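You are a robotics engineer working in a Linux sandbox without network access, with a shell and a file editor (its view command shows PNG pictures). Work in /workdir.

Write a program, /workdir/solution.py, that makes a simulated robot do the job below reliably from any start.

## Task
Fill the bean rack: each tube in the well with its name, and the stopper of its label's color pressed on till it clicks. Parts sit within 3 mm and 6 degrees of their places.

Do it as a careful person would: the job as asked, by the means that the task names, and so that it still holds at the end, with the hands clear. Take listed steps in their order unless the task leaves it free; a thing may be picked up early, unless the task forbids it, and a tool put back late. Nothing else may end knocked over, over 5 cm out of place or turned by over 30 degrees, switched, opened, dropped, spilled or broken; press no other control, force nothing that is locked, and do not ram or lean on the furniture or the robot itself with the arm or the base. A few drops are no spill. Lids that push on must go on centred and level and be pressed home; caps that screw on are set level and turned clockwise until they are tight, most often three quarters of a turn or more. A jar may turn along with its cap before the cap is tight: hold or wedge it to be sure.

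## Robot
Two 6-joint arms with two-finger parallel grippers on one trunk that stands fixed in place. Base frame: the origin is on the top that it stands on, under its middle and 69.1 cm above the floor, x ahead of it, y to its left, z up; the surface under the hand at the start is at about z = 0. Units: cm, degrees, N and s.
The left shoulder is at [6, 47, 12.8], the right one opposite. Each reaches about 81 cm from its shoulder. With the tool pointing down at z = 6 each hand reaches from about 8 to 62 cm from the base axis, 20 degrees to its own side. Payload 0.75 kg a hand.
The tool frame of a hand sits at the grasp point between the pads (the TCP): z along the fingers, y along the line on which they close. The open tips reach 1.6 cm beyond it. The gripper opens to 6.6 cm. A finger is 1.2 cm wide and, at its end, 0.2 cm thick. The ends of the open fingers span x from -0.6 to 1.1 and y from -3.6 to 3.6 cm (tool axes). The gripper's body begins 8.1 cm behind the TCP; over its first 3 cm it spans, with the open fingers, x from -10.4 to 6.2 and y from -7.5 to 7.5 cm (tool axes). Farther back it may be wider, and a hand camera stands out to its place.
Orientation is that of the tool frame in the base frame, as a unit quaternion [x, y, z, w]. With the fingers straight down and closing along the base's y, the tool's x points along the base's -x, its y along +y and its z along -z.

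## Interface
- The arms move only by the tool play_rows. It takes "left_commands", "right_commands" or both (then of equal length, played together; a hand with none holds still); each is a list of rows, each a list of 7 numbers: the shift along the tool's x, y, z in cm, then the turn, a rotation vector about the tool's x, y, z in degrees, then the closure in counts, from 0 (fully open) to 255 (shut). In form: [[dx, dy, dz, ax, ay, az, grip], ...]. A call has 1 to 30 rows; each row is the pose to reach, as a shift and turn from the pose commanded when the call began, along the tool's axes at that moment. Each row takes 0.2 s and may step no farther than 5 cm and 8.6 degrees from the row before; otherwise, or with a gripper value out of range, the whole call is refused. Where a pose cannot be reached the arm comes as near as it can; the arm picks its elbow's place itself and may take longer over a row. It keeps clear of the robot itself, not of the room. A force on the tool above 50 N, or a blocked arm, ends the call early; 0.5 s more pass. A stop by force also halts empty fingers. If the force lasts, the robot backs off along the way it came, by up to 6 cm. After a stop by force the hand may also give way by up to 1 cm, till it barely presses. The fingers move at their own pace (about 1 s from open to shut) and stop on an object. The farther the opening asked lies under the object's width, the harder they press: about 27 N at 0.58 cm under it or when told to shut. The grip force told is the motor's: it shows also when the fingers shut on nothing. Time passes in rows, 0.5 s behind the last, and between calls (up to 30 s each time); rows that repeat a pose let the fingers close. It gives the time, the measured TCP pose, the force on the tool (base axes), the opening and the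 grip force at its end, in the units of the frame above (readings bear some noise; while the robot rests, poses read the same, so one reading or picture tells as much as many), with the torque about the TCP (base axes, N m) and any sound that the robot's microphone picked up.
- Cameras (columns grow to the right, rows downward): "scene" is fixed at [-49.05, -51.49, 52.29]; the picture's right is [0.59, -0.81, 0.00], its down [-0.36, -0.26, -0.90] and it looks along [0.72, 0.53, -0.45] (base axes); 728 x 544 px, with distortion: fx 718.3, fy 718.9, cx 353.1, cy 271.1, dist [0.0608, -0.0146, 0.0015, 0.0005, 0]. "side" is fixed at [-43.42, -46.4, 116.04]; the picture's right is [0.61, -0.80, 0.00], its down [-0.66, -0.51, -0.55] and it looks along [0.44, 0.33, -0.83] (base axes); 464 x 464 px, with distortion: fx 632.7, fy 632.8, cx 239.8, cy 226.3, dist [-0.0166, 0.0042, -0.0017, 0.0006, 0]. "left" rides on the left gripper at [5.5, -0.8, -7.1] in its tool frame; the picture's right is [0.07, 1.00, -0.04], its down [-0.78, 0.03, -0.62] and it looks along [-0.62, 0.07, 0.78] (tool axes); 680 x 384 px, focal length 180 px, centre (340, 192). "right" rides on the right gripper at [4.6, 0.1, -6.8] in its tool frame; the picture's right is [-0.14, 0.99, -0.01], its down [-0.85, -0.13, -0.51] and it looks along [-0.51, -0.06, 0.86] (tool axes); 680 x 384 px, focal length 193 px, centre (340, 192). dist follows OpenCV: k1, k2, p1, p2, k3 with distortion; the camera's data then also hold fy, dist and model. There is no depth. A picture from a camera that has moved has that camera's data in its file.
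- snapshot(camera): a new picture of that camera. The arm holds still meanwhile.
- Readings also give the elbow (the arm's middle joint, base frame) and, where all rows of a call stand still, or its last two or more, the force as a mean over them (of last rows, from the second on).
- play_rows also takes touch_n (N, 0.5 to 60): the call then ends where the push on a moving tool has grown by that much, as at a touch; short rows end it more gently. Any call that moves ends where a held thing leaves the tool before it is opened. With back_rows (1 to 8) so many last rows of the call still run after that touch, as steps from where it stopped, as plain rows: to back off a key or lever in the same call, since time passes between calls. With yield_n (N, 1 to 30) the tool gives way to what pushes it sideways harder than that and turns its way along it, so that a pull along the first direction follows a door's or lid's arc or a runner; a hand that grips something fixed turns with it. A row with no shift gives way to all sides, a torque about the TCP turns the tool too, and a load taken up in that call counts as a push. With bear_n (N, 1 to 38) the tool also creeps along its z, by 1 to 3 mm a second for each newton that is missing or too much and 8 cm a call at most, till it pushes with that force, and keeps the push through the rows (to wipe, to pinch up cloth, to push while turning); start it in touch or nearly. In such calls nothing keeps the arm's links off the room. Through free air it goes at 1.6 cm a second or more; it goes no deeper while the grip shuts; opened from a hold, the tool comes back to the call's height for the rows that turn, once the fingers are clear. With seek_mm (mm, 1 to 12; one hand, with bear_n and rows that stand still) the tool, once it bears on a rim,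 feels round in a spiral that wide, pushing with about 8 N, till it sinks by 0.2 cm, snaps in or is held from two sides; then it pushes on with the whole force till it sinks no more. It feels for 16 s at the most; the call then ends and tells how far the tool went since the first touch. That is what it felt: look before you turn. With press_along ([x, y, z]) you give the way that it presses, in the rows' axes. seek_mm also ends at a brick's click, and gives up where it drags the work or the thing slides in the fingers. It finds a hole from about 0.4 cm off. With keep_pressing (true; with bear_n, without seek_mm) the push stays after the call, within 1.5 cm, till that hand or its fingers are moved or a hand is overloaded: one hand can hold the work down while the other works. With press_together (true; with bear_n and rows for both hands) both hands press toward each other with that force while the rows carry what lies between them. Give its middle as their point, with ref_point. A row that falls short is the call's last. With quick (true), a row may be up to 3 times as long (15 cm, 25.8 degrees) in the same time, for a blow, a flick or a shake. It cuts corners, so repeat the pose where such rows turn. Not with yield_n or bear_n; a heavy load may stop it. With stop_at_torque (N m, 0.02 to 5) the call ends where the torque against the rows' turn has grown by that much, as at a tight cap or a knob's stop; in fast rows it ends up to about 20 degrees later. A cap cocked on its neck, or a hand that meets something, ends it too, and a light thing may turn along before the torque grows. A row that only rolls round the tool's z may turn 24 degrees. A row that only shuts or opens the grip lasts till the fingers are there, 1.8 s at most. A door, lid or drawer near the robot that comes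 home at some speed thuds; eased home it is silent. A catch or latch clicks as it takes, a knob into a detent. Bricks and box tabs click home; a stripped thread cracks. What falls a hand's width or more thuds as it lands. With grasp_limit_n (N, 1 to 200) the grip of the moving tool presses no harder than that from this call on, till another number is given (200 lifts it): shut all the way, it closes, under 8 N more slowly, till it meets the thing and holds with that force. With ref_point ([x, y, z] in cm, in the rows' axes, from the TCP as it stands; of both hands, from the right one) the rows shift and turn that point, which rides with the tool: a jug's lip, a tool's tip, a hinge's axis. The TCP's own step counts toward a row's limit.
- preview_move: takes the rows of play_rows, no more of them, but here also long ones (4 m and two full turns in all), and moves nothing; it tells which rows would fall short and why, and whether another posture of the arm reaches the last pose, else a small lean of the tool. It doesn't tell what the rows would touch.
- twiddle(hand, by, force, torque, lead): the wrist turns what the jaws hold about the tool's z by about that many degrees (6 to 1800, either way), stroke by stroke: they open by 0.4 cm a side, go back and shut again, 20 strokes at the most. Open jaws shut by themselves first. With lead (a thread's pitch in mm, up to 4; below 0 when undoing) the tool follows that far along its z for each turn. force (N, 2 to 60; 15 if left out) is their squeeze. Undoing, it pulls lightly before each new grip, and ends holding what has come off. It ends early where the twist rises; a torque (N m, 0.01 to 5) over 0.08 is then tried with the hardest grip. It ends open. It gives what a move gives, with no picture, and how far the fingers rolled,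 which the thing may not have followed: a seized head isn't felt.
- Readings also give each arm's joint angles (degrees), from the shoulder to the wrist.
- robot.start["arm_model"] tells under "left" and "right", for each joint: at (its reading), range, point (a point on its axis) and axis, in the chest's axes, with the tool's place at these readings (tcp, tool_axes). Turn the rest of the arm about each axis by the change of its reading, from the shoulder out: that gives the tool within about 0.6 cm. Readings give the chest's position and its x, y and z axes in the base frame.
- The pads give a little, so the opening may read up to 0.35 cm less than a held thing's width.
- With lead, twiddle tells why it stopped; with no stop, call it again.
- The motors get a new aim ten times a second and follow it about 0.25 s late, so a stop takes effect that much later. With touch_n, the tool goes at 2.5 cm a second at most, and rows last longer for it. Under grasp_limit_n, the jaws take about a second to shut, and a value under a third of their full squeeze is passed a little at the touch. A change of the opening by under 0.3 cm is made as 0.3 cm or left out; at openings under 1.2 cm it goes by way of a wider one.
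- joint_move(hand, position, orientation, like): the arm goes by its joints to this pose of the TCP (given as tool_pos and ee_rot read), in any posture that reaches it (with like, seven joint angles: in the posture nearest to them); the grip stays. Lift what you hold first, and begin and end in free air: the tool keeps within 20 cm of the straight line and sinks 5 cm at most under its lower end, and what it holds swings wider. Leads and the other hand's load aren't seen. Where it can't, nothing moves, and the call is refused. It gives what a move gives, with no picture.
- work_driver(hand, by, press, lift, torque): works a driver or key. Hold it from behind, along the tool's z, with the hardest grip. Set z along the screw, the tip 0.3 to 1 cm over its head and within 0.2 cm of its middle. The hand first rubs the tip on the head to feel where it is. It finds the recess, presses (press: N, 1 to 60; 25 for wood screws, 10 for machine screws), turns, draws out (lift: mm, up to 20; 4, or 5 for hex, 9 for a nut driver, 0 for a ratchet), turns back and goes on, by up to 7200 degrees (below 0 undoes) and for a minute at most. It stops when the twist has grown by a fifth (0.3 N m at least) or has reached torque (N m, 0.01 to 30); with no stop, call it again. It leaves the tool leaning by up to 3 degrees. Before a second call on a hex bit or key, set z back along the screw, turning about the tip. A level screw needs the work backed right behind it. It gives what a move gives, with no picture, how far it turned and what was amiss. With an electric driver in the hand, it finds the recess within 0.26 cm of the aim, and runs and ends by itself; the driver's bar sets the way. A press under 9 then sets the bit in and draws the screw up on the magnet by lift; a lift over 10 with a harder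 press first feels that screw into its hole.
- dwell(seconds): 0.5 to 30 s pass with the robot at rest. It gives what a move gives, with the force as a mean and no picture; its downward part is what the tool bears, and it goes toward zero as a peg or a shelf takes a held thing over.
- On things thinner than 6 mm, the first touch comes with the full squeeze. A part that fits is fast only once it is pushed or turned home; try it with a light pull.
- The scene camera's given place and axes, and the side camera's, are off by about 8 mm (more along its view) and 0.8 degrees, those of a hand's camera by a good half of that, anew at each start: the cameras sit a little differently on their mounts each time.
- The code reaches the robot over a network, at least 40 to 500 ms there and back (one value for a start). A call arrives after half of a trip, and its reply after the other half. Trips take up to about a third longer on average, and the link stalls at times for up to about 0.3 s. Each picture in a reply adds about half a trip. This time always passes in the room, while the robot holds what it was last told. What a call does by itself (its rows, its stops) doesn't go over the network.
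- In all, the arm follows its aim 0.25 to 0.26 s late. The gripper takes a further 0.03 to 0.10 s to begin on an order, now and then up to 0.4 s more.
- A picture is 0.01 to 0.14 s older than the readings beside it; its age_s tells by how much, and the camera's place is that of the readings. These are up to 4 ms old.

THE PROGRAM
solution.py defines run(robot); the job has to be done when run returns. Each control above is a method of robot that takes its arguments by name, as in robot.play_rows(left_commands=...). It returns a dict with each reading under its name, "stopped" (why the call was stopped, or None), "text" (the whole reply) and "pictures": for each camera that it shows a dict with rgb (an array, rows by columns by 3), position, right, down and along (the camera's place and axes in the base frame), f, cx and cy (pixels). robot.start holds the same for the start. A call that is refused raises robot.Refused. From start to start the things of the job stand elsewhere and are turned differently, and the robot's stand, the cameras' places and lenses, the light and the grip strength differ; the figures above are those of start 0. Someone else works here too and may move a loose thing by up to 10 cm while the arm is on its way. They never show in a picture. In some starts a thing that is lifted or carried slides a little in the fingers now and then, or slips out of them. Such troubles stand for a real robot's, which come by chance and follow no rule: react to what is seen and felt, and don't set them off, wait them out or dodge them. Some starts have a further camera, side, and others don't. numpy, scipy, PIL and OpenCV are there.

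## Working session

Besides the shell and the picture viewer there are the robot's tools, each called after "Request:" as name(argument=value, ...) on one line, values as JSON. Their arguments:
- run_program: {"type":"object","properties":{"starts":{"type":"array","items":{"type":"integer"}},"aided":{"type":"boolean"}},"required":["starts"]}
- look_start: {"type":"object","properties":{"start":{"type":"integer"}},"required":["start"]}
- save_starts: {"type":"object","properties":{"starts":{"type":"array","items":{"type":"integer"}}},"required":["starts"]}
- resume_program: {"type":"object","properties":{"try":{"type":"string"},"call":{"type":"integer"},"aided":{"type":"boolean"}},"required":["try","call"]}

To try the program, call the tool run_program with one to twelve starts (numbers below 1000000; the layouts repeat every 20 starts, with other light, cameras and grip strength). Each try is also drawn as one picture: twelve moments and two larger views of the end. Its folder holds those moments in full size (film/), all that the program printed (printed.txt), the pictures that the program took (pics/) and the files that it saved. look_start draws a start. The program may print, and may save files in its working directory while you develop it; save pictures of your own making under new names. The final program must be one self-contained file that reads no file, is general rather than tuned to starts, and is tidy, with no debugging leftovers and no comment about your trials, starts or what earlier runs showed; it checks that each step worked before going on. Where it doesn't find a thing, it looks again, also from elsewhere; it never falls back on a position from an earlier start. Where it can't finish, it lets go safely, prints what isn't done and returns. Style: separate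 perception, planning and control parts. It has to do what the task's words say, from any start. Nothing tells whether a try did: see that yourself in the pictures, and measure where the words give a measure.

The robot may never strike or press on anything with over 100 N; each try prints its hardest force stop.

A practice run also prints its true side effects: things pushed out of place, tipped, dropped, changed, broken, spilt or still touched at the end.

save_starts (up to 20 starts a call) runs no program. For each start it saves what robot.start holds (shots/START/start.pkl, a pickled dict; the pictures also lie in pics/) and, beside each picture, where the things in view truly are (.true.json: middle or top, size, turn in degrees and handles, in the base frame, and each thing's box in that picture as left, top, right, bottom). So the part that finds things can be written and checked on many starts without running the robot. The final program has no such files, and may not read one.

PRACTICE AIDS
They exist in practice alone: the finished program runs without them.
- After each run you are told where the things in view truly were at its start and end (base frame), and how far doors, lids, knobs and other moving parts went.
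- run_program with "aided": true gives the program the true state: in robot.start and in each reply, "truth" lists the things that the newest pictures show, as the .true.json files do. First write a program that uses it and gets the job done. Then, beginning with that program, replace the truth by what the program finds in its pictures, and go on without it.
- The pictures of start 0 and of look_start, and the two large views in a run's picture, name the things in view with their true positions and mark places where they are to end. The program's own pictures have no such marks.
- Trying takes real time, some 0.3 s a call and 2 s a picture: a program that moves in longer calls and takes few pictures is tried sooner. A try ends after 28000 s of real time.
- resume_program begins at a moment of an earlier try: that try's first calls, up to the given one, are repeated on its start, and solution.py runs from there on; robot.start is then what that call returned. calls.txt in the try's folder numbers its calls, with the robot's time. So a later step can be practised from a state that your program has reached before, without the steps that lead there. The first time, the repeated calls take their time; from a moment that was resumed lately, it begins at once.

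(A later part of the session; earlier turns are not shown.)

```bash
cd /workdir && cat src/e_arm.py src/f_job.py
```

```text
from d_plan import *  # DEV

# =============================================================================
# Control: one arm
# =============================================================================

class Setback(Exception):
    """A step did not go as planned; the job takes a new look and goes on from what it sees."""


class Link:
    """The robot's calls, with the newest readings kept at hand."""

    def __init__(self, robot):
        self.robot, self.reading, self.clicks = robot, robot.start, 0

    def listen(self, reply):
        self.clicks += any(sound in str(reply.get("heard", "")) for sound in ("snap", "click"))
        if reply.get("heard") or reply.get("stopped"): debug("   !", reply.get("heard"), reply.get("stopped"))  # DEV2
        return reply

    def play(self, hand, rows, **options):
        try:
            self.reading = self.listen(self.robot.play_rows(**{hand + "_commands": np.round(rows, 4).tolist()}, **options))
        except self.robot.Refused as refusal:
            raise Setback(f"a move was refused: {refusal}") from refusal
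        return self.reading

    def shot(self, camera):
        return camera, self.listen(self.robot.snapshot(camera=camera))["pictures"][camera], self.reading


class Arm:
    """Moves a hand along joint paths, leading each soft joint by its sag and its friction."""

    FRICTION = np.radians([0.18, 0.33, 0.36, 0.08, 0.05, 0.25])
    SAG = 3.3e-4 * np.array([0, 1, 1, 2, 4, 0])
    STIFFNESS = np.array([5000.0, 21000.0, 21500.0, 7000.0, 12000.0, 2000.0])

    def __init__(self, link, hand, kinematics, world):
        self.link, self.hand, self.kinematics, self.world = link, hand, kinematics, world
        self.drag = np.zeros(6)
        self.opening_asked = FULL_OPENING
        self.aim = self.joints
        self.command = self.aim + self.lead(self.aim)
        self.part = None

    def reading(self, name):
        return np.asarray(self.link.reading[f"{self.hand}_{name}"], float)

    @property
    def opening(self):
        return float(self.reading("opening"))

    @property
    def force(self):
        return self.reading("mean force" if f"{self.hand}_mean force" in self.link.reading else "ft_force")

    @property
    def joints(self):
        q = read_joints(self.link.reading, self.hand)
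        fine = self.kinematics.inverse(*read_pose(self.link.reading, self.hand))
        return fine if abs(fine - q).max() < 0.02 else q

    @property
    def pose(self):
        return self.world.tool_pose(self.hand, self.joints)

    def lead(self, q):
        return self.FRICTION * self.drag - self.SAG * self.kinematics.levers(q)

    def take_bearings(self):
        """Count the next rows from where the arm has got to."""
        self.aim = self.joints
        self.command = self.aim + self.lead(self.aim)

    def send(self, commands, **options):
        """Play joint commands as rows. Returns why they were stopped, or None."""
        closure = np.clip(255 * (1 - self.opening_asked / FULL_OPENING), 0, 255)
        for first in range(0, len(commands), 30):
            chunk, origin = commands[first:first + 30], self.kinematics.forward(self.command).inverse()
            steps = [origin @ self.kinematics.forward(q) for q in chunk]
            reply = self.link.play(self.hand, [[*pos, *np.degrees(rotvec(axes)), closure] for pos, axes in steps], **options)
            self.command = chunk[-1]
            if reply["stopped"]:
                self.take_bearings()
                return reply["stopped"]
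        return None

    def paced(self, leg, stride):
        """Joint angles, one set a row, that ease from the present aim along a leg."""
        path = np.array([self.aim] + list(leg))
        poses = [self.kinematics.forward(q) for q in path]
        steps = [max(norm(b.pos - a.pos) / stride, norm(rotvec(a.axes.T @ b.axes)) / 0.12, abs(turn).max() / 0.15, 1e-6)
                 for a, b, turn in zip(poses, poses[1:], np.diff(path, axis=0))]
        along = np.r_[0, np.cumsum(steps)]
        count = math.ceil(along[-1] + min(along[-1], 2))
        speeds = np.minimum(np.minimum(np.arange(count), np.arange(count)[::-1]) + 1, 3)
        return np.array([np.interp(np.cumsum(speeds) / speeds.sum() * along[-1], along, joint) for joint in path.T]).T

    def follow(self, legs, stride=3.5, afresh=True, **options):
        """Go along legs of joint angles; afresh also makes up for what the last move fell short by."""
        if afresh:
            self.take_bearings()
        commands = []
        for leg in legs:
            rows = self.paced(leg, stride)
            if commands and len(commands) + len(rows) >= 30:
                stopped, commands = self.send(commands, **options), []
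                if stopped:
                    return stopped
            for q in rows:
                self.drag, self.aim = np.clip(self.drag + (q - self.aim) / 0.002, -1, 1), q
                commands.append(q + self.lead(q))
        return self.send(commands + commands[-1:], **options)

    def open_to(self, opening):
        self.opening_asked = opening
        return self.send([self.command] * 2)

    def bear_down(self, forces):
        """Press straight down, ever harder, by winding up the joints' springs; then ease off. True at a click."""
        clicks, place, base = self.link.clicks, self.pose.pos, self.command
        jacobian = self.kinematics.jacobian(self.joints)
        for force in forces:
            target = base - jacobian[2] * force / self.STIFFNESS
            if self.send([(self.command + target) / 2] + [target] * 3):
                return self.link.clicks > clicks
            strayed = self.pose.pos - place
            debug("   press", force, strayed.round(2), self.force)  # DEV2
            if self.link.clicks > clicks or norm(self.force) > 42 or norm(strayed) > 0.7:
                break
            base = base - np.linalg.solve(jacobian, np.r_[0.7 * strayed[:2], 0, 0, 0, 0])
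        self.aim = self.joints
        self.send([self.aim + self.lead(self.aim)] * 2)
        return self.link.clicks > clicks
from e_arm import *  # DEV

# =============================================================================
# Control: the job
# =============================================================================

class Job:
    """Looks, picks the next part, carries it to its seat, checks, and looks anew after every setback."""

    # Poses of the left hand, mirrored for the right one: x, y, z, heading and lean.
    PARK = (27, 42, 32, -15, 0)
    LOOKOUTS = (((40, 9, 31, -35, 25), (24, 8, 32, -10, 12), (13, 22, 32, -30, 0), (32, 22, 32, -125, 10),
                 (50, 26, 31, -80, 15), (38, 30, 32, 5, 15)),
                ((30, 28, 32, -60, 20), (14, 14, 32, -60, 10), (33, 4, 31, -70, 25), (46, 16, 31, -20, 25),
                 (42, 22, 31, -140, 5), (24, 24, 32, 40, 5)))
    MOST_STEPS, MOST_SETBACKS = 60, 16

    def __init__(self, robot):
        start = robot.start
        kinematics = {hand: Kinematics(start["arm_model"][hand], np.round(start["chest position"], 1)) for hand in HANDS}
        self.fixed_cameras = [name for name in start["pictures"] if name not in HANDS]
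        self.world = World({**{name: FixedError for name in self.fixed_cameras},
                            **{hand: ArmError(kinematics[hand]) for hand in HANDS}})
        self.link = Link(robot)
        self.arms = {hand: Arm(self.link, hand, kinematics[hand], self.world) for hand in HANDS}
        self.eyes, self.tracker = Eyes(self.world, kinematics), Tracker(self.world)
        self.clutter = Clutter(self.world, [(kinematics[hand].shoulder, 16) for hand in HANDS] + [(0 * UP, MAST_RADIUS + 2)])
        self.planner = Planner(self.world, self.clutter, self.arms)
        self.wells, self.names, self.clicked = {}, {}, set()

    # ---- moving

    def travel(self, arm, goal):
        legs = self.planner.route(arm.hand, arm.pose, goal, self.planner.outline(arm.opening, arm.part))
        if legs is None:
            raise Setback(f"the {arm.hand} hand finds no free way")
        stopped = arm.follow(legs, stride=2.5 if arm.part else 3.5)
        self.check_hold(arm)
        if stopped or norm(arm.pose.pos - goal.pos) > 2.5:
            raise Setback(f"the {arm.hand} hand did not arrive: {stopped}")

    def step(self, arm, goal, **options):
        """A short straight move. Returns why it was stopped, or None."""
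        leg = self.planner.line(arm.hand, arm.pose, goal)
        if leg is None:
            raise Setback(f"the {arm.hand} hand cannot reach that far")
        stopped = arm.follow([leg], stride=1.2, **options)
        self.check_hold(arm)
        return stopped

    def settle(self, arm, goal, within=0.1):
        """Go to a pose in free air, and again till the hand stands near enough over it."""
        for _ in range(5):
            if self.step(arm, goal):
                raise Setback(f"the {arm.hand} hand met something")
            miss = arm.pose.pos - goal.pos
            if norm(miss[:2]) < within and abs(miss[2]) < 2 * within:
                break
            if norm(miss) > 0.9:
                raise Setback(f"the {arm.hand} hand is held back")

    def rise(self, arm, height):
        poses = self.planner.climb(arm.hand, arm.pose, arm.pose.pos[2] + height)[1:]
        if poses:
            arm.follow([self.planner.joints(arm.hand, poses)[0]], stride=1.5)
        self.check_hold(arm)

    def check_hold(self, arm):
        part = arm.part
        if part and arm.opening < 2.2:
            arm.part = part.hold = None
            part.known = False
            raise Setback(f"the {part} slipped out of the fingers")

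    def posture(self, arm, x, y, z, heading, lean):
        side = 1 if arm.hand == "left" else -1
        return Pose(np.array([x, side * y, z], float), tool_axes(math.radians(side * heading), math.radians(lean)))

    def park(self, arm):
        goal = self.posture(arm, *self.PARK)
        if arm.part:
            lean = math.degrees(math.atan2(-arm.pose.axes[2, 0], -arm.pose.axes[2, 2]))
            goal = self.posture(arm, 34, 38, 37, self.PARK[3], lean)
        if norm(arm.pose.pos - goal.pos) > 3:
            self.travel(arm, goal)

    def make_way_for(self, arm):
        for other in self.arms.values():
            if other is not arm:
                self.park(other)

    # ---- looking

    def survey(self):
        """Look the whole table over, from more places if need be, and bring the world up to date."""
        shots = []
        for arm in self.arms.values():
            if not arm.part and arm.opening_asked < FULL_OPENING:
                self.rise(arm, 6)
                arm.open_to(FULL_OPENING)
        arms = sorted(self.arms.values(), key=lambda arm: arm.pose.pos[2] + (arm.hand == "left"))
        self.park(arms[0])
        for lookouts in self.LOOKOUTS:
            for arm in arms[::-1]:
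                for lookout in () if arm.part else lookouts:
                    pose = self.posture(arm, *lookout)
                    if self.planner.route(arm.hand, arm.pose, pose, self.planner.outline(arm.opening)):
                        self.travel(arm, pose)
                        shots.append(self.link.shot(arm.hand))
                self.park(arm)
            if self.take_in([self.link.shot(name) for name in self.fixed_cameras] + shots):
                break

    def take_in(self, shots):
        """Find everything in these pictures. True if nothing is missing."""
        world, first = self.world, not self.names
        if first:
            for hand in HANDS:
                self.eyes.calibrate(hand, [shot for shot in shots if shot[0] == hand])
        for arm in self.arms.values():
            if arm.part:
                arm.part.known = False
        views = [self.eyes.view(*shot) for shot in shots]
        self.wells = RackFinder(world).find(views)
        if not self.wells:
            return False
        for group in (world.stoppers, world.tubes) if first else (world.tubes, world.stoppers):
            for part in group.values():
                if not part.hold:
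                    PartFinder(world).find(views, part)
            if first:
                world.forget_certainty()
            self.tracker.update(views)
        self.clutter.carve(views)
        self.names = dict(zip(COLOURS, NAMES))
        return all(part.known or part.hold for part in world.parts)

    def look(self, arm, wanted, fixed=False):
        """Take a picture from the hand and follow what it shows. A setback if a wanted or near part is not there."""
        world = self.world
        world.drift(arm.hand)
        views = [self.eyes.view(*self.link.shot(name)) for name in [arm.hand] + self.fixed_cameras[:fixed]]
        if arm.part and not self.tracker.follow_slide(views, arm.part, arm.pose):
            debug("   held part unclear")  # DEV2
        seen, missed = self.tracker.update(views)
        self.report(arm, wanted, missed)  # DEV2
        if arm.part in seen:
            arm.part.hold = arm.pose.inverse() @ world.pose(arm.part)
        for part in world.known_parts():
            middle = world.point(part, part.middle * UP)
            near = norm((middle - arm.pose.pos)[:2]) < 15 and not self.clutter.hides(views[0].pos, middle)
            if part not in seen and part in wanted:
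                raise Setback(f"the {part} is not where it was")

    # ---- what is left to do

    def seat(self, part):
        """Where a part's foot belongs, and the thing that takes it."""
        world = self.world
        if part.kind == "tube":
            return world.well(self.wells[self.names[part.colour]], WELL_FLOOR), world.rack
        return world.mouth(world.tubes[part.colour], PLUG_DEPTH), world.tubes[part.colour]

    def seated(self, part):
        if not (part.known and self.wells and self.names):
            return False
        foot, onto = self.seat(part)
        if part.kind == "stopper" and not self.seated(onto):
            return False
        return norm(self.world.pose(part).pos - foot) < 0.6 and self.world.tilt(part) < 12

    def undone(self):
        return [part for part in self.world.parts[1:]
                if not self.seated(part) or part.kind == "stopper" and part not in self.clicked]

    # ---- handling

    def pick(self, arm, part, axes):
        world, planner = self.world, self.planner

        def grip():
            return planner.grip(part, planner.grip_point(part, world.pose(part)), axes)

        clear = 5.0 if part.kind == "tube" else 3.2
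        self.travel(arm, planner.climb(arm.hand, grip().raised(clear), world.table + 15)[-1])
        self.look(arm, [part])
        self.travel(arm, grip().raised(clear))
        world.loosen(part, [0.2, 0.2, 0.01, 0.001, 0.001, 0.001])
        self.look(arm, [part])
        self.settle(arm, grip().raised(0.4), within=0.3)
        self.step(arm, grip())
        self.look(arm, [part])
        arm.open_to(0.0)
        width = 2 * part.radius * world.scale[0]
        debug("   grip", round(arm.opening - width, 2), (arm.pose.pos - grip().pos).round(2))  # DEV2
        if not width - 0.6 < arm.opening < width + 0.3:
            arm.open_to(RELEASE_OPENING)
            raise Setback(f"the fingers did not get hold of the {part}")
        hold = arm.pose.inverse() @ world.pose(part)
        arm.part, part.hold = part, hold.shifted(-planner.grip_point(part, hold) * [0, 1, 0])
        self.rise(arm, 2.5)
        self.look(arm, [])

    def holding_at(self, part, foot, axes):
        """The tool pose, with about these axes, at which the held part is upright with its foot here."""
        axes = turn_onto(axes @ part.hold.axes[:, 2], UP) @ axes
        return Pose(foot - axes @ part.hold.pos, axes)

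    def let_go(self, arm, pose, spread):
        part = arm.part
        arm.part = part.hold = None
        self.world.put(part, pose, spread)
        arm.open_to(RELEASE_OPENING)
        self.rise(arm, 6.0 if part.kind == "tube" else 4.5)
        arm.open_to(FULL_OPENING)

    def insert(self, arm, axes):
        """Lower the held part into its seat; where it lands on the rim, lift it, look again and try anew."""
        world, part = self.world, arm.part
        onto = self.seat(part)[1]
        depth = (RACK_HEIGHT - WELL_FLOOR if part.kind == "tube" else PLUG_DEPTH) * world.scale[2]

        def over_rim(height):
            return self.holding_at(part, self.seat(part)[0], axes).raised(depth + height)

        self.travel(arm, self.planner.climb(arm.hand, over_rim(2.0), over_rim(5.0).pos[2])[-1])
        self.look(arm, [world.rack], fixed=True)
        for nudge in ((0, 0), (0, 0), (0.2, 0), (-0.2, 0), (0, 0.2), (0, -0.2)):
            shift = axes[:, :2] @ nudge * [1, 1, 0]
            self.settle(arm, over_rim(1.0), within=0.3)
            self.look(arm, [world.rack], fixed=True)
            self.settle(arm, over_rim(0.4).shifted(shift))
            inside = over_rim(-min(depth, 1.0)).shifted(shift)
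            stopped = self.step(arm, inside, touch_n=18)
            debug("   in", (arm.pose.pos - inside.pos).round(2), arm.force)  # DEV2
            if not stopped and arm.pose.pos[2] < inside.pos[2] + 0.45:
                return over_rim(-depth).shifted(shift)
            self.rise(arm, 1.5)
        raise Setback(f"the {part} does not go into the {onto}")

    def jostled(self):
        """Work at the rack may have pushed it, and what stands in it, a little."""
        self.world.loosen(self.world.rack, [0.15, 0.15, 0.001, 0.0001, 0.0001, 0.01])
        for part in self.world.parts[1:]:
            if self.seated(part):
                self.world.loosen(part, [0.15, 0.15, 0.02, 0.002, 0.002, 0.001])

    def seat_tube(self, arm, axes):
        tube = arm.part
        bottom = self.insert(arm, axes).raised(-0.1)
        self.step(arm, bottom, touch_n=18)
        debug("   down", (arm.pose.pos - bottom.pos).round(2), arm.force)  # DEV2
        self.let_go(arm, Pose(self.seat(tube)[0], np.eye(3)), [0.05, 0.05, 0.1, 0.005, 0.005, 0.001])
        self.jostled()
        self.look(arm, [tube, self.world.rack], fixed=True)

    def seat_stopper(self, arm, axes):
        stopper, clicks = arm.part, self.link.clicks
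        self.insert(arm, axes)
        if self.link.clicks > clicks or arm.bear_down((6, 12, 18)):
            self.clicked.add(stopper)
        self.let_go(arm, Pose(self.seat(stopper)[0], np.eye(3)), [0.05, 0.05, 0.15, 0.03, 0.03, 0.001])
        self.jostled()
        self.look(arm, [stopper], fixed=True)

    def press_home(self, stopper):
        """Press on a stopper with shut fingers till it clicks."""
        hand, pose = self.planner.press(stopper)
        if not pose:
            raise Setback(f"no hand gets at the {stopper}")
        arm = self.arms[hand]
        offset = pose.pos - self.world.point(stopper, CAP_TOP * UP)
        self.make_way_for(arm)
        self.travel(arm, pose.raised(3.5))
        self.look(arm, [stopper])
        pose = Pose(self.world.point(stopper, CAP_TOP * UP) + offset, pose.axes)
        arm.open_to(0.0)
        self.settle(arm, pose.raised(0.5))
        clicks = self.link.clicks
        self.step(arm, pose.raised(-0.15), touch_n=18)
        if self.link.clicks > clicks or arm.bear_down((8, 15, 21, 27, 32, 36, 40, 44)):
            self.clicked.add(stopper)
        self.rise(arm, 3.5)
        arm.open_to(FULL_OPENING)
        self.jostled()
        self.look(arm, [stopper], fixed=True)
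        if stopper not in self.clicked:
            raise Setback(f"the {stopper} did not click")

    def set_down(self, arm, spot, axes):
        """Put the held part on the table: upright, or on its side where it is half turned over."""
        world, part = self.world, arm.part

        def resting():
            axis = axes @ part.hold.axes[:, 2]
            if axis[2] > 0.7:
                return self.holding_at(part, spot, axes)
            level = turn_onto(axis, unit(axis * [1, 1, 0])) @ axes
            return Pose(spot + part.radius * world.scale[0] * UP - level @ self.planner.grip_point(part, part.hold), level)

        self.travel(arm, resting().raised(4.0))
        self.look(arm, [], fixed=True)
        self.settle(arm, resting().raised(0.6), within=0.3)
        self.step(arm, resting().raised(-0.1), touch_n=18)
        self.let_go(arm, resting() @ part.hold, [0.4, 0.4, 0.04, 0.005, 0.005, 0.05])
        self.look(arm, [part])

    def put_aside(self, arm):
        """Stand a part that a setback has left in the hand on a free spot."""
        lean = math.atan2(-arm.part.hold.axes[0, 2], -arm.part.hold.axes[2, 2])
        lean -= math.pi / 2 * (abs(lean) > 2)
        options = [(*self.planner.place(arm.hand, arm.part, spot, lean), spot) for spot in self.planner.free_spots(arm.part, 12)]
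        _, axes, spot = min(options, key=lambda option: option[0], default=(None,) * 3)
        if axes is None:
            raise Setback(f"there is no room to put the {arm.part} down")
        self.set_down(arm, spot, axes)

    def carry(self, part, way):
        arm = self.arms[way.hand]
        debug(part, way.hand, "cost %.1f" % way.cost, "lean", round(math.degrees(math.asin(-way.place_axes[2, 0]))), way.spot, "t", self.link.reading["t"])  # DEV2
        self.clicked.discard(part)
        self.make_way_for(arm)
        self.pick(arm, part, way.pick.axes)
        if way.spot is not None:
            self.set_down(arm, way.spot, way.place_axes)
        elif part.kind == "tube":
            self.seat_tube(arm, way.place_axes)
        else:
            self.seat_stopper(arm, way.place_axes)

    def advance(self):
        """Do the next step: tubes first, then their stoppers."""
        for arm in self.arms.values():
            if arm.part:
                return self.put_aside(arm)
        if not self.wells:
            raise Setback("the rack was not found")
        ready = [part for part in self.undone() if part.known and (part.kind == "tube" or self.seated(self.seat(part)[1]))]
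        for part in ready:
            if self.seated(part):
                return self.press_home(part)
        for kind in ("tube", "stopper"):
            options = [(part, way) for part in ready if part.kind == kind for way in self.planner.ways(part, *self.seat(part))[:1]]
            if options:
                return self.carry(*min(options, key=lambda option: self.effort(option[1])))
        raise Setback("nothing that is left to do can be seen and reached")

    def effort(self, way):
        """Far-leaning carries go while the rack is empty, cramped ones last; else the hand that is out goes on."""
        return max(way.cost, 6.0) - 2 * (way.place_axes[2, 0] < -0.45) + (self.arms[way.hand].pose.pos[2] > 28)

    def work(self):
        setbacks, surveyed = 0, False
        for _ in range(self.MOST_STEPS):
            try:
                if not surveyed:
                    self.survey()
                    surveyed = True
                    if not self.undone():
                        return
                self.advance()
                surveyed = bool(self.undone())
            except Setback as setback:
                print(f"Looking again, as {setback}.")
                setbacks, surveyed = setbacks + 1, False
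                if setbacks >= self.MOST_SETBACKS:
                    return


def run(robot):
    job = Job(robot)
    job.work()
    print("Not done: " + ", ".join(map(str, job.undone())) if job.undone() else "The bean rack is filled.")
```

```bash
cd /workdir && cat src/c_world.py src/c2_find.py
```

```text
from b_see import *  # DEV

# =============================================================================
# Perception: one estimate of the parts' places and of the cameras' and arms' errors
# =============================================================================

class FixedError:
    """A fixed camera is off by one shift and one turn."""

    SPREAD = [0.8] * 3 + [0.012] * 3
    JITTER = np.array([0.02] * 3 + [0.0003] * 3)

    @staticmethod
    def of_view(values, view):
        return values.copy(), np.eye(6)


class ArmError:
    """A hand is off by the base's shift and turn, joint offsets, bending, the tool's shift and its camera's turn."""

    SPREAD = [0.4] * 3 + [0.005] * 3 + [0.01, 0.005, 0.005] + [0.035] * 3 + [0.003] * 3 + [0.05] * 3 + [0.006] * 3
    JITTER = np.array([0.04] * 3 + [0.002] * 3)

    def __init__(self, kinematics):
        self.kinematics = kinematics

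    def bending(self, q):
        return self.kinematics.levers(q)[..., None] * np.eye(6)[:, [1, 2, 4]] / 30

    def true_pose(self, values, q):
        tcp, axes = self.kinematics.forward(q + values[6:12] + self.bending(q) @ values[12:15])
        base, shoulder = rot(values[3:6]), self.kinematics.shoulder
        return Pose(shoulder + values[:3] + (tcp + axes @ values[15:18] - shoulder) @ base.T, base @ axes)

    def of_view(self, values, view):
        """Shift and turn from the told to the true camera pose, and their slopes."""
        told, true = self.kinematics.forward(view.joints), self.true_pose(values, view.joints)
        jacobian, slopes = self.kinematics.jacobian(view.joints), np.eye(6, len(values))
        slopes[:3, 3:6] = np.cross(np.eye(3), told.pos - self.kinematics.shoulder).T
        slopes[:, 6:12], slopes[:, 12:15] = jacobian, jacobian @ self.bending(view.joints)
        slopes[:3, 15:18] = slopes[3:, 18:] = told.axes
        return np.r_[true.pos - told.pos, rotvec(true.axes @ rot(values[18:]) @ told.axes.T)], slopes


class Part:
    """A tube, a stopper or the rack. Its frame sits in the middle of its foot."""

    def __init__(self, kind, colour, index):
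        self.kind, self.colour, self.index = kind, colour, index
        self.base = np.eye(3)
        self.known = False
        self.hold = None
        self.radius, self.height = {"tube": (TUBE_RADIUS, TUBE_HEIGHT), "stopper": (CAP_RADIUS, CAP_TOP),
                                    "rack": (norm(RACK_HALF), RACK_HEIGHT)}[kind]
        self.middle = (BAND_LOW + BAND_HIGH) / 2 if kind == "tube" else (CAP_LOW + CAP_TOP) / 2
        self.vivid = 0.8 if kind == "tube" else 1.5

    def __str__(self):
        return f"{self.colour} {self.kind}" if self.colour else self.kind


Marks = collections.namedtuple("Marks", "view part sort points uv normals sigma expected")


class World:
    """A Gaussian over table height, part sizes, part poses and camera errors, refined by edges in pictures."""

    EDGE_SIGMA = {"card": 0.4, "block": 0.5, "paint": 0.6, "rim": 0.8}

    def __init__(self, error_models):
        self.mean, self.spread = np.zeros(0), np.zeros(0)
        self.shape = self._add([0.0, 1.0, 1.0], [1.0, 0.06, 0.08])
        self.errors = {name: (model, self._add(np.zeros(len(model.SPREAD)), model.SPREAD))
                       for name, model in error_models.items()}
        self.rack = self._add_part("rack", None)
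        self.tubes = {colour: self._add_part("tube", colour) for colour in COLOURS}
        self.stoppers = {colour: self._add_part("stopper", colour) for colour in COLOURS}
        self.parts = [self.rack, *self.tubes.values(), *self.stoppers.values()]
        self.cov = np.diag(self.spread ** 2)
        self.prior = self.mean.copy()

    def _add(self, values, spread):
        self.mean, self.spread = np.r_[self.mean, values], np.r_[self.spread, spread]
        return np.arange(len(self.mean) - len(values), len(self.mean))

    def _add_part(self, kind, colour):
        return Part(kind, colour, self._add(np.zeros(6), np.ones(6)))

    @property
    def table(self):
        return self.mean[self.shape[0]]

    @property
    def scale(self):
        return self.mean[self.shape[[1, 1, 2]]]

    def pose(self, part):
        values = self.mean[part.index]
        return Pose(values[:3] + self.table * UP, rot(values[3:]) @ part.base)

    def point(self, part, local):
        return self.pose(part).apply(np.asarray(local, float) * self.scale)

    def tilt(self, part):
        return math.degrees(math.acos(np.clip(self.pose(part)[1][2, 2], -1, 1)))

    def put(self, part, pose, spread, frame=np.eye(3)):
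        """Believe anew that a part has this pose, give or take these shifts and turns in the frame's axes."""
        self.mean[part.index] = self.prior[part.index] = np.r_[pose.pos - self.table * UP, 0, 0, 0]
        self.cov[part.index, :] = self.cov[:, part.index] = 0
        part.base, part.known = pose.axes, True
        self.loosen(part, spread, frame)

    def drift(self, hand):
        """An arm's error changes a little from posture to posture."""
        index = self.errors[hand][1][:3]
        self.cov[index, index] += 0.03 ** 2

    def loosen(self, part, spread, frame=np.eye(3)):
        scaled = np.kron(np.eye(2), frame) * spread
        self.cov[np.ix_(part.index, part.index)] += scaled @ scaled.T

    def aim(self, view):
        """Give a view its best known pose; returns the slopes of that pose."""
        model, index = self.errors[view.name]
        error, slopes = model.of_view(self.mean[index], view)
        view.correct(error + view.jitter)
        return slopes

    def tool_pose(self, hand, q):
        """Where the tool truly is at these joint readings."""
        model, index = self.errors[hand]
        return model.true_pose(self.mean[index], q)

    def joints_for(self, hand, pose):
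        """The joint readings at which the tool truly has this pose."""
        kinematics = self.errors[hand][0].kinematics
        q = first = kinematics.inverse(*pose)
        for _ in range(2):
            q = q + wrap(first - kinematics.inverse(*self.tool_pose(hand, q)))
        return q

    def distance(self, part, points):
        """How far points lie outside a part."""
        local = self.pose(part).inverse().apply(points) / self.scale - part.height / 2 * UP
        if part.kind == "rack":
            beyond = abs(local) - [*RACK_HALF, part.height / 2]
        else:
            beyond = np.stack([np.hypot(local[..., 0], local[..., 1]) - part.radius, abs(local[..., 2]) - part.height / 2], -1)
        return np.linalg.norm(np.maximum(beyond, 0), axis=-1) + np.minimum(beyond.max(axis=-1), 0)

    def hides(self, part, eye, points):
        """Which of these points the part hides from the eye."""
        frame = self.pose(part).inverse()
        radius = None if part.kind == "rack" else part.radius + 0.1
        half = np.full(2, radius) if radius else RACK_HALF
        return pierces(frame.apply(eye) / self.scale, frame.apply(points) / self.scale,
                       np.r_[-half, 0], np.r_[half, part.height - 0.15], radius)

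    def visible(self, view, points, but=None):
        shown = view.shows(view.project(points))
        for other in self.parts:
            if other.known and other is not but and shown.any():
                shown &= ~self.hides(other, view.pos, points)
        return shown

    def trace(self, view, part, reach):
        """Find a part's edges within about reach (cm) of where they are expected."""
        pos, axes = self.pose(part)
        found = []
        for sort, (local, directions) in model_edges(part.kind, (view.pos - pos) @ axes / self.scale).items():
            points = self.point(part, local)
            shown = self.visible(view, points, but=part)
            if shown.sum() < 4:
                continue
            local, directions, points = local[shown], directions[shown], points[shown]
            uv = view.project(points)
            normals = unit(view.project(points + 0.01 * directions @ axes.T) - uv)[:, ::-1] * [-1, 1]
            radial = unit(local * [1, 1, 0]) @ axes.T * RIM_WIDTH
            width = abs(((view.project(points + radial) - uv) * normals).sum(axis=1))
            zoom = view.focal[0] / np.median((points - view.pos) @ view.axes[:, 2])
            pixels = round(min(2 + reach * zoom, 25))
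            offsets = np.arange(-pixels, pixels + 0.1, 0.5)
            scores = edge_scores(view, sort, part.colour, uv, normals, offsets, width)
            offset, strength = peak(scores * (1 - 0.3 * (offsets / pixels) ** 2), offsets)
            uv = uv + offset[:, None] * normals
            good = (strength > 0.08) & view.shows(uv)
            sigma = math.hypot(self.EDGE_SIGMA[sort], 0.025 * zoom)
            if good.sum() < max(4, 0.3 * len(good)):
                good[:] = False
            found.append(Marks(view, part, sort, local[good], uv[good], normals[good], sigma, len(good)))
        return found

    def misses(self, marks):
        """How far, in sigmas, marks lie from the edges as now estimated."""
        return ((marks.view.project(self.point(marks.part, marks.points)) - marks.uv) * marks.normals).sum(1) / marks.sigma

    def support(self, found, part):
        """How many of a part's edge points were met, and how many should have been."""
        own = [marks for marks in found if marks.part is part]
        return sum(int((abs(self.misses(m)) < 2).sum()) for m in own), sum(m.expected for m in own)

    def solve(self, views, found, slack=1.0, rounds=3):
        """Robust Gauss-Newton steps from the prior; returns the covariance that would result."""
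        size = len(self.mean)
        places = {view: size + 6 * k + np.arange(6) for k, view in enumerate(views)}
        jitter = np.concatenate([self.errors[view.name][0].JITTER for view in views])
        prior = linalg.block_diag(np.linalg.inv(self.cov), np.diag(jitter ** -2.0))
        for _ in range(rounds):
            slopes = {view: self.aim(view) for view in views}
            hessian = prior.copy()
            gradient = prior @ np.concatenate([self.mean - self.prior] + [view.jitter for view in views])
            for marks in found:
                view, part = marks.view, marks.part
                if not len(marks.uv):
                    continue
                pos, axes = self.pose(part)
                points = self.point(part, marks.points)
                local, scaled = (points - view.pos) @ view.axes, marks.normals * view.focal / marks.sigma
                pull = np.c_[scaled, -(scaled * local[:, :2]).sum(axis=1) / local[:, 2]] / local[:, 2:] @ view.axes.T
                stretch = pull @ axes * marks.points
                camera = -np.c_[pull, np.cross(points - view.pivot - view.error[:3], pull)]
                rows = np.c_[pull[:, 2], stretch[:, :2].sum(axis=1), stretch[:, 2], pull, np.cross(points - pos, pull),
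                             camera @ slopes[view], camera]
                index = np.r_[self.shape, part.index, self.errors[view.name][1], places[view]]
                miss = self.misses(marks)
                weight = min(1.0, 10 / len(miss)) / (1 + (miss / slack) ** 2)
                hessian[np.ix_(index, index)] += rows.T * weight @ rows
                gradient[index] += rows.T @ (weight * miss)
            step = -np.linalg.solve(hessian, gradient)
            self.mean += step[:size]
            for view in views:
                view.jitter = view.jitter + step[places[view]]
        for view in views:
            self.aim(view)
        return np.linalg.inv(hessian)[:size, :size]

    def fit(self, views, parts, reaches=(0.35, 0.15, 0.1)):
        """Trace and solve in turn; returns the last marks and the covariance. Commit or undo it afterwards."""
        for view in views:
            self.aim(view)
        for reach in reaches:
            found = [marks for view in views for part in parts for marks in self.trace(view, part, reach)]
            cov = self.solve(views, found, slack=10 * reach)
        return found, cov

    def commit(self, cov):
        self.prior, self.cov = self.mean.copy(), (cov + cov.T) / 2

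    def undo(self, views):
        self.mean = self.prior.copy()
        for view in views:
            view.jitter = np.zeros(6)
            self.aim(view)

    def forget_certainty(self):
        """Keep the sizes and camera errors as first values only, so that pictures don't count twice."""
        count = self.rack.index[0]
        self.cov[:count, :] = self.cov[:, :count] = 0
        self.cov[:count, :count] = np.diag(self.spread[:count] ** 2)
        self.prior[:count] = 0
        self.prior[self.shape[1:]] = 1.0

    def known_parts(self):
        return [part for part in self.parts if part.known]

    def well(self, number, height):
        return self.point(self.rack, [WELL_ALONG[number], WELL_ACROSS, height])

    def mouth(self, tube, depth):
        return self.point(tube, (TUBE_HEIGHT - depth) * UP)
from c_world import *  # DEV

# =============================================================================
# Perception: finding, reading and following things
# =============================================================================

class Eyes:
    """Turns pictures into views; knows where each hand's camera truly sits beside its fingers."""

    def __init__(self, world, kinematics):
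        self.world, self.kinematics, self.shift = world, kinematics, {}

    def calibrate(self, hand, shots):
        views = [View(hand, picture) for _, picture, _ in shots]
        views[0].pos, views[0].axes = read_pose(shots[0][2], hand).inverse() @ Pose(views[0].pos, views[0].axes)
        self.shift[hand] = fit_mount(views, shots[0][2][hand + "_opening"])

    def view(self, name, picture, reading):
        view = View(name, picture)
        if name in HANDS:
            tool = read_pose(reading, name)
            view.pivot, view.joints = tool.pos, read_joints(reading, name)
            view.told_pos = view.told_pos + tool.axes @ self.shift[name]
            view.pos, view.axes = tool.inverse() @ Pose(view.told_pos, view.told_axes)
            view.clear = finger_mask(view, reading[name + "_opening"])
        self.world.aim(view)
        for hand in set(HANDS) - {name}:
            q = read_joints(reading, hand)
            balls = hand_balls(round(reading[hand + "_opening"], 1))
            view.cover(*arm_balls(self.kinematics[hand], q, self.world.tool_pose(hand, q), balls))
        view.learn_table()
        return view


class RackFinder:
    """Finds the rack, ties the cameras to it and reads its cards."""

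    def __init__(self, world):
        self.world, self.rack = world, world.rack

    def share(self, view):
        """How much of the rack's top the view should show, and how large."""
        self.world.aim(view)
        local = level_grid(np.linspace(-12, 12, 9), [-3.5, -2, 1, 4], RACK_HEIGHT).reshape(-1, 3)
        points = self.world.point(self.rack, local)
        way = points.mean(axis=0) - view.pos
        return self.world.visible(view, points, but=self.rack).mean(), view.focal[0] / norm(way) * abs(unit(way)[2]) ** 0.5
< truncated lines 319-363 >
...[0] > 0.5:
                        locked[view.name] += self.lock(view, 4 if locked[view.name] else 9)
                names, margin = best_order(np.array([self.read_card(views, along) for along in WELL_ALONG]))
                if margin > 0.35:
                    return {name: well for well, name in enumerate(names)}
            world.prior, world.cov = before[0].copy(), before[1].copy()
            world.undo(views)
        self.rack.known = False
        return None

    def read_card(self, views, along):
        grid = level_grid(along + np.linspace(-2.65, 2.65, 80), CARD_ACROSS + np.linspace(1.1, -1.1, 34), RACK_HEIGHT)
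        points, shots = self.world.point(self.rack, grid.transpose(1, 0, 2)), []
        for view in views:
            self.world.aim(view)
            if self.world.visible(view, points[::8, ::8], but=self.rack).all():
                uv = view.project(points)
                shots.append((min(norm(uv[17, 0] - uv[17, -1]), 2.5 * norm(uv[0, 40] - uv[-1, 40])), view, uv))
        total, weights = np.zeros(len(NAMES)), 1e-6
        for size, view, uv in sorted(shots, key=lambda shot: -shot[0])[:4]:
            ink = -sample(view.sharp, uv).mean(axis=-1).astype(np.float32)
            scores = word_scores(ink - 0.7 * cv2.GaussianBlur(ink, (0, 0), 5), (62, 66, 70, 73), (14, 17, 20))
            weight = size * max(scores.max(), 0.01) ** 2
            total, weights = total + weight * scores, weights + weight
        return total / weights


def best_order(scores):
    """The name for each row of word scores, and how clearly that order wins."""
    rows = range(len(scores))
    orders = sorted(((scores[rows, order].sum(), order) for order in itertools.permutations(rows)), reverse=True)
    return [NAMES[k] for k in orders[0][1]], min(orders[0][0] - orders[1][0], scores[rows, orders[0][1]].min())


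class PartFinder:
    """Finds tubes and stoppers by the colour that they show in several views, however they lie."""

    def __init__(self, world):
        self.world = world

    def likeness(self, view, part, middles, axis):
        """How much the view looks like the part at each of these places (0 to 1), and how much it can tell."""
        groups, count, breadth = probes(part.kind, middles, axis, view.pos)
        uv = [view.project(middles[:, None] + (points - middles[:, None]) * self.world.scale) for points in groups]
        inside, outside, dark = (sample(view.rgb, places) for places in uv)
        within = np.minimum(view.tint(part.colour, inside) / part.vivid, 1).mean(axis=1)
        beyond = np.minimum(view.tint(part.colour, outside) / part.vivid, 1).reshape(len(middles), count, -1)
        score = np.maximum(within - 1.3 * beyond.mean(axis=2).max(axis=1), 0)
        if dark.size:
            score *= np.interp(dark.mean(axis=(1, 2)) / view.table.mean(), [0.1, 0.25, 0.65, 0.85], [0.3, 1, 1, 0.3])
        pixels = breadth * view.focal[0] / np.maximum((middles - view.pos) @ view.axes[:, 2], 1)
        shown = (view.shows(uv[0]).mean(axis=1) > 0.8) & self.world.visible(view, groups[0].mean(axis=1), but=part)
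        return score, np.clip((pixels - 2) / 8, 0, 1) * shown

    def evidence(self, views, part, middles, axis):
        """For each place, the mean likeness over the views that would show the part; less where they are few."""
        scores, weights = np.array([self.likeness(view, part, middles, axis) for view in views]).transpose(1, 0, 2)
        return (scores * weights).sum(axis=0) / (weights.sum(axis=0) + 1.5)

    @staticmethod
    def coloured_places(views, part, middles, count):
        """Those of these places near which most views show the part's colour."""
        votes = np.zeros(len(middles))
        for view in views:
            tint = np.minimum(view.tint(part.colour, view.rgb[::2, ::2]) / part.vivid, 1).astype(np.float32)
            near = cv2.GaussianBlur(tint, (0, 0), 2) - 0.7 * cv2.blur(tint, (31, 31))
            uv = view.project(middles + (part.kind == "tube") * unit((view.pos - middles) * [1, 1, 0]))
            votes += np.clip(sample(near, uv / 2), 0, part.vivid / 2) * view.shows(uv)
        return middles[np.argsort(-votes)[:count]]

    def guesses(self, views, part, heights, axes, count):
        """The likeliest poses with the coloured middle at one of these heights and one of these axes."""
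        world, cell = self.world, 0.5 if len(heights) == 1 else 0.8
        grid = np.stack(np.meshgrid(np.arange(-10, 72, cell), np.arange(-56, 56, cell), world.table + heights), -1)
        middles = grid.reshape(-1, 3)
        for other in world.known_parts():
            middles = middles[world.distance(other, middles) > 0.5]
        middles, best = self.coloured_places(views, part, middles, 1200 if len(heights) == 1 else 400), []
        for axis in axes:
            evidence = self.evidence(views, part, middles, axis)
            foot = middles[evidence.argmax()] - part.middle * world.scale[2] * axis
            best.append((evidence.max(), Pose(foot, turn_onto(UP, axis))))
        return [pose for evidence, pose in sorted(best, key=lambda guess: -guess[0])[:count] if evidence > 0.12]

    def at_rest(self, part, pose):
        """The pose near this one in which the part lies flat on something, with the spread that leaves; or None."""
        world, axis = self.world, pose.axes[:, 2]
        middle, rise = pose.apply(part.middle * world.scale[2] * UP), part.middle * world.scale[2]
        levels = [world.table]
        if world.distance(world.rack, np.r_[middle[:2], world.table + 1.6]) < 0:
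            levels = [world.well(0, RACK_HEIGHT)[2]]
        if axis[2] > 0.9:
            axis, sunk = UP, WELL_FLOOR if part.kind == "tube" else RACK_HEIGHT - PLUG_DEPTH
            seats = [world.well(number, sunk) for number in range(len(WELL_ALONG))]
            seats += [world.mouth(tube, PLUG_DEPTH) for tube in world.tubes.values() if tube.known and part.kind == "stopper"]
            levels += [seat[2] for seat in seats if norm((seat - middle)[:2]) < 0.7]
        elif axis[2] < -0.9 and part.kind == "stopper":
            axis, rise = -UP, part.height * world.scale[2] - rise
        elif abs(axis[2]) < 0.4:
            axis, rise = unit(axis * [1, 1, 0]), part.radius * world.scale[0]
        else:
            return None
        height = min(levels, key=lambda level: abs(level + rise - middle[2])) + rise
        if abs(height - middle[2]) > 1.2:
            return None
        foot = np.r_[middle[:2], height] - part.middle * world.scale[2] * axis
        return Pose(foot, turn_onto(UP, axis)), [1, 1, 0.04, 0.005, 0.005, 0.001 if axis[2] else 0.2]

    def rate(self, views, part, pose, spread):
        """Fit the part from this pose on: how well its colours and edges then show, and the fitted pose."""
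        world = self.world
        world.put(part, pose, spread)
        found, _ = world.fit(views, [part], (0.5, 0.25, 0.1))
        met, expected = sum(np.exp(-world.misses(marks) ** 2 / 2).sum() for marks in found), world.support(found, part)[1]
        pose = world.pose(part)
        evidence = self.evidence(views, part, world.point(part, [part.middle * UP]), pose.axes[:, 2])[0]
        world.undo(views)
        part.known = False
        return math.sqrt(evidence * met / (expected + 30)), pose

    def variants(self, views, part, pose):
        """Rated readings of a guess, as (rating, pose, spread): resting either way round, or leaning on something."""
        world, free = self.world, [0.6] * 3 + [0.2] * 3
        flip = Pose(2 * part.middle * world.scale[2] * UP, rot([math.pi, 0, 0]))
        pose = self.rate(views, part, pose, free)[1]
        body = pose.apply(np.linspace(0, part.height * UP, 5))
        propped = min(world.distance(other, body).min() for other in world.known_parts()) < part.radius + 0.3
        for turned in (pose, pose @ flip):
            rest = self.at_rest(part, turned)
            if rest:
                yield *self.rate(views, part, *rest), rest[1]
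            if propped and turned.axes[2, 2] > -0.9:
                rating, fitted = self.rate(views, part, turned, free)
                yield 0.9 * rating, fitted, free

    def find(self, views, part):
        """Look for a part where it was, then upright on the table, then anywhere and anyhow. True if it is found."""
        world = self.world
        tilted = [rot([0, 0, turn]) @ rot([0, tilt, 0]) @ UP
                  for tilt, count in ((0, 1), (0.55, 8), (1.1, 12), (1.57, 18), (2.0, 8))
                  for turn in np.arange(count) * 2 * math.pi / count]
        stages = (lambda: [world.pose(part)] if part.known else [],
                  lambda: self.guesses(views, part, np.array([part.middle * world.scale[2]]), [UP], 1),
                  lambda: self.guesses(views, part, np.arange(1.0, 13, 0.8), tilted, 4))
        rated, enough = [(0.0, None, None)], 0.45 if part.kind == "tube" else 0.62
        for stage in stages:
            rated += [variant for guess in stage() for variant in self.variants(views, part, guess)]
            rating, pose, spread = max(rated, key=lambda entry: entry[0])
            if rating > enough:
                break
        debug("   find", part, np.round([r[0] for r in rated[1:]], 2), pose and (pose.pos.round(1), pose.axes[:, 2].round(2)))  # DEV2
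        if rating > 0.55 * enough:
            world.put(part, pose, spread)
        return part.known


class Tracker:
    """Follows known parts from one look to the next."""

    def __init__(self, world):
        self.world = world

    def borne_out(self, found, part):
        met, expected = self.world.support(found, part)
        return met >= max(12, (0.4 if part.kind == "tube" else 0.5) * expected)

    def update(self, views):
        """Refine all by the parts that show where they are expected; returns those, and the ones that fail to show."""
        world = self.world
        found, _ = world.fit(views, world.known_parts(), (0.35, 0.15))
        seen = [part for part in world.known_parts()
                if any(self.borne_out([marks for marks in found if marks.view is view], part) for view in views)]
        close = [marks for marks in found if marks.view.name in HANDS]
        missed = [part for part in world.known_parts() if part not in seen and world.support(close, part)[1] >= 24]
        world.undo(views)
        found, cov = world.fit(views, seen)
        world.commit(cov)
        self.found = found  # DEV2
        return seen, missed

    def follow_slide(self, views, part, tool):
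        """Believe a held part to be where the views show it between the fingers. False if they don't show it."""
        world = self.world

        def tried(hold, spread):
            world.put(part, tool @ hold, spread, tool.axes)
            found, _ = world.fit(views, [part])
            close = [marks for marks in found if marks.view.name in HANDS]
            result = world.support(close, part), tool.inverse() @ world.pose(part)
            world.undo(views)
            return result

        firm, loose = [0.08, 0.05, 0.08, 0.015, 0.025, 0.015], [0.5, 0.08, 0.5, 0.03, 0.2, 0.03]
        (met, expected), _ = tried(part.hold, firm)
        if met < 0.75 * expected:
            starts = []
            for x, z, turn in itertools.product(np.arange(-1.5, 1.6, 0.5), np.arange(-1, 3.1, 0.5), (-0.5, -0.25, 0, 0.25, 0.5)):
                hold = Pose(np.array([x, 0, z]), rot([0, turn, 0])) @ part.hold
                world.put(part, tool @ hold, firm)
                starts.append((sum(len(marks.uv) for marks in world.trace(views[0], part, 0.2)), hold))
            starts.sort(key=lambda start: -start[0])
            slid = max((tried(hold, loose) for hold in [part.hold] + [hold for _, hold in starts[:4]]), key=lambda r: r[0][0])
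            debug("   slide?", (met, expected), slid[0], (slid[1].pos - part.hold.pos).round(2))  # DEV2
            if slid[0][0] > 1.15 * met + 2:
                (met, expected), part.hold = slid
        world.put(part, tool @ part.hold, firm, tool.axes)
        return met >= 0.35 * expected


class Clutter:
    """The heights of all else on the table: what no view sees through counts as solid."""

    XS, YS, ZS = np.arange(-14.0, 86), np.arange(-64.0, 65), np.arange(0.5, 25, 1.5)
    TALLEST, WALL = 25.5, 66

    def __init__(self, world, bases):
        self.world = world
        ground = level_grid(self.XS, self.YS, 0)
        self.off_robot = np.all([np.linalg.norm((ground - base)[..., :2], axis=-1) > radius for base, radius in bases], axis=0)
        self.set_heights(self.TALLEST * ndimage.binary_erosion(self.off_robot, iterations=3, border_value=1))

    def set_heights(self, heights):
        self.heights = np.where((heights >= self.TALLEST) & (self.XS[:, None] >= self.WALL), 60, heights)
        free = np.arange(45) >= self.heights[..., None]
        self.room = ndimage.distance_transform_edt(free).astype(np.float32) - 0.5

    def distance(self, points):
        cells = np.moveaxis(points - [self.XS[0], self.YS[0], self.world.table], -1, 0)
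        return ndimage.map_coordinates(self.room, cells, order=1, mode="nearest")

    def hides(self, eye, point):
        return self.distance(np.linspace(point, eye, 80)).min() < 1.0

    def carve(self, views):
        """Cut away the space through which these views see the table, and what known things account for."""
        world = self.world
        grid = np.stack(np.meshgrid(self.XS, self.YS, world.table + self.ZS, indexing="ij"), -1)
        looks = [(view, view.project(grid).astype(np.float32)) for view in views]
        shown = np.array([view.shows(uv) for view, uv in looks])
        bare = np.array([sample(view.bare_table(), uv) > 0 for view, uv in looks]) & shown
        solid = bare.sum(axis=0) < np.clip(0.2 * shown.sum(axis=0), 0.5, 1.5)
        table, blocked = cv2.erode((~solid[..., 0]).astype(np.uint8), disc(1)), 0
        for (view, uv), covered in zip(looks, shown & ~bare):
            behind = view.on_level(uv, world.table)[..., 1::-1] - [self.YS[0] - 1, self.XS[0] - 1]
            blocked = blocked + covered * sample(np.pad(table, 1), behind)
        for part in world.known_parts():
            if not part.hold:
                solid &= ~(world.distance(part, grid) < 1.6).any(axis=-1, keepdims=True)
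        solid &= self.off_robot[..., None]
        feet = cv2.morphologyEx(solid[..., 0].astype(np.uint8), cv2.MORPH_OPEN, np.ones((2, 2), np.uint8))
        near_feet, afloat = cv2.dilate(feet, disc(3)) > 0, solid & (blocked >= 4)
        standing = feet > 0
        for level in range(len(self.ZS)):
            standing = solid[..., level] & near_feet & ndimage.binary_dilation(standing)
            broad = cv2.morphologyEx(afloat[..., level].astype(np.uint8), cv2.MORPH_OPEN, disc(2))
            solid[..., level] = standing | (cv2.dilate(broad, disc(1)) > 0)
        self.set_heights((solid * (self.ZS + 1.0)).max(axis=-1))
```

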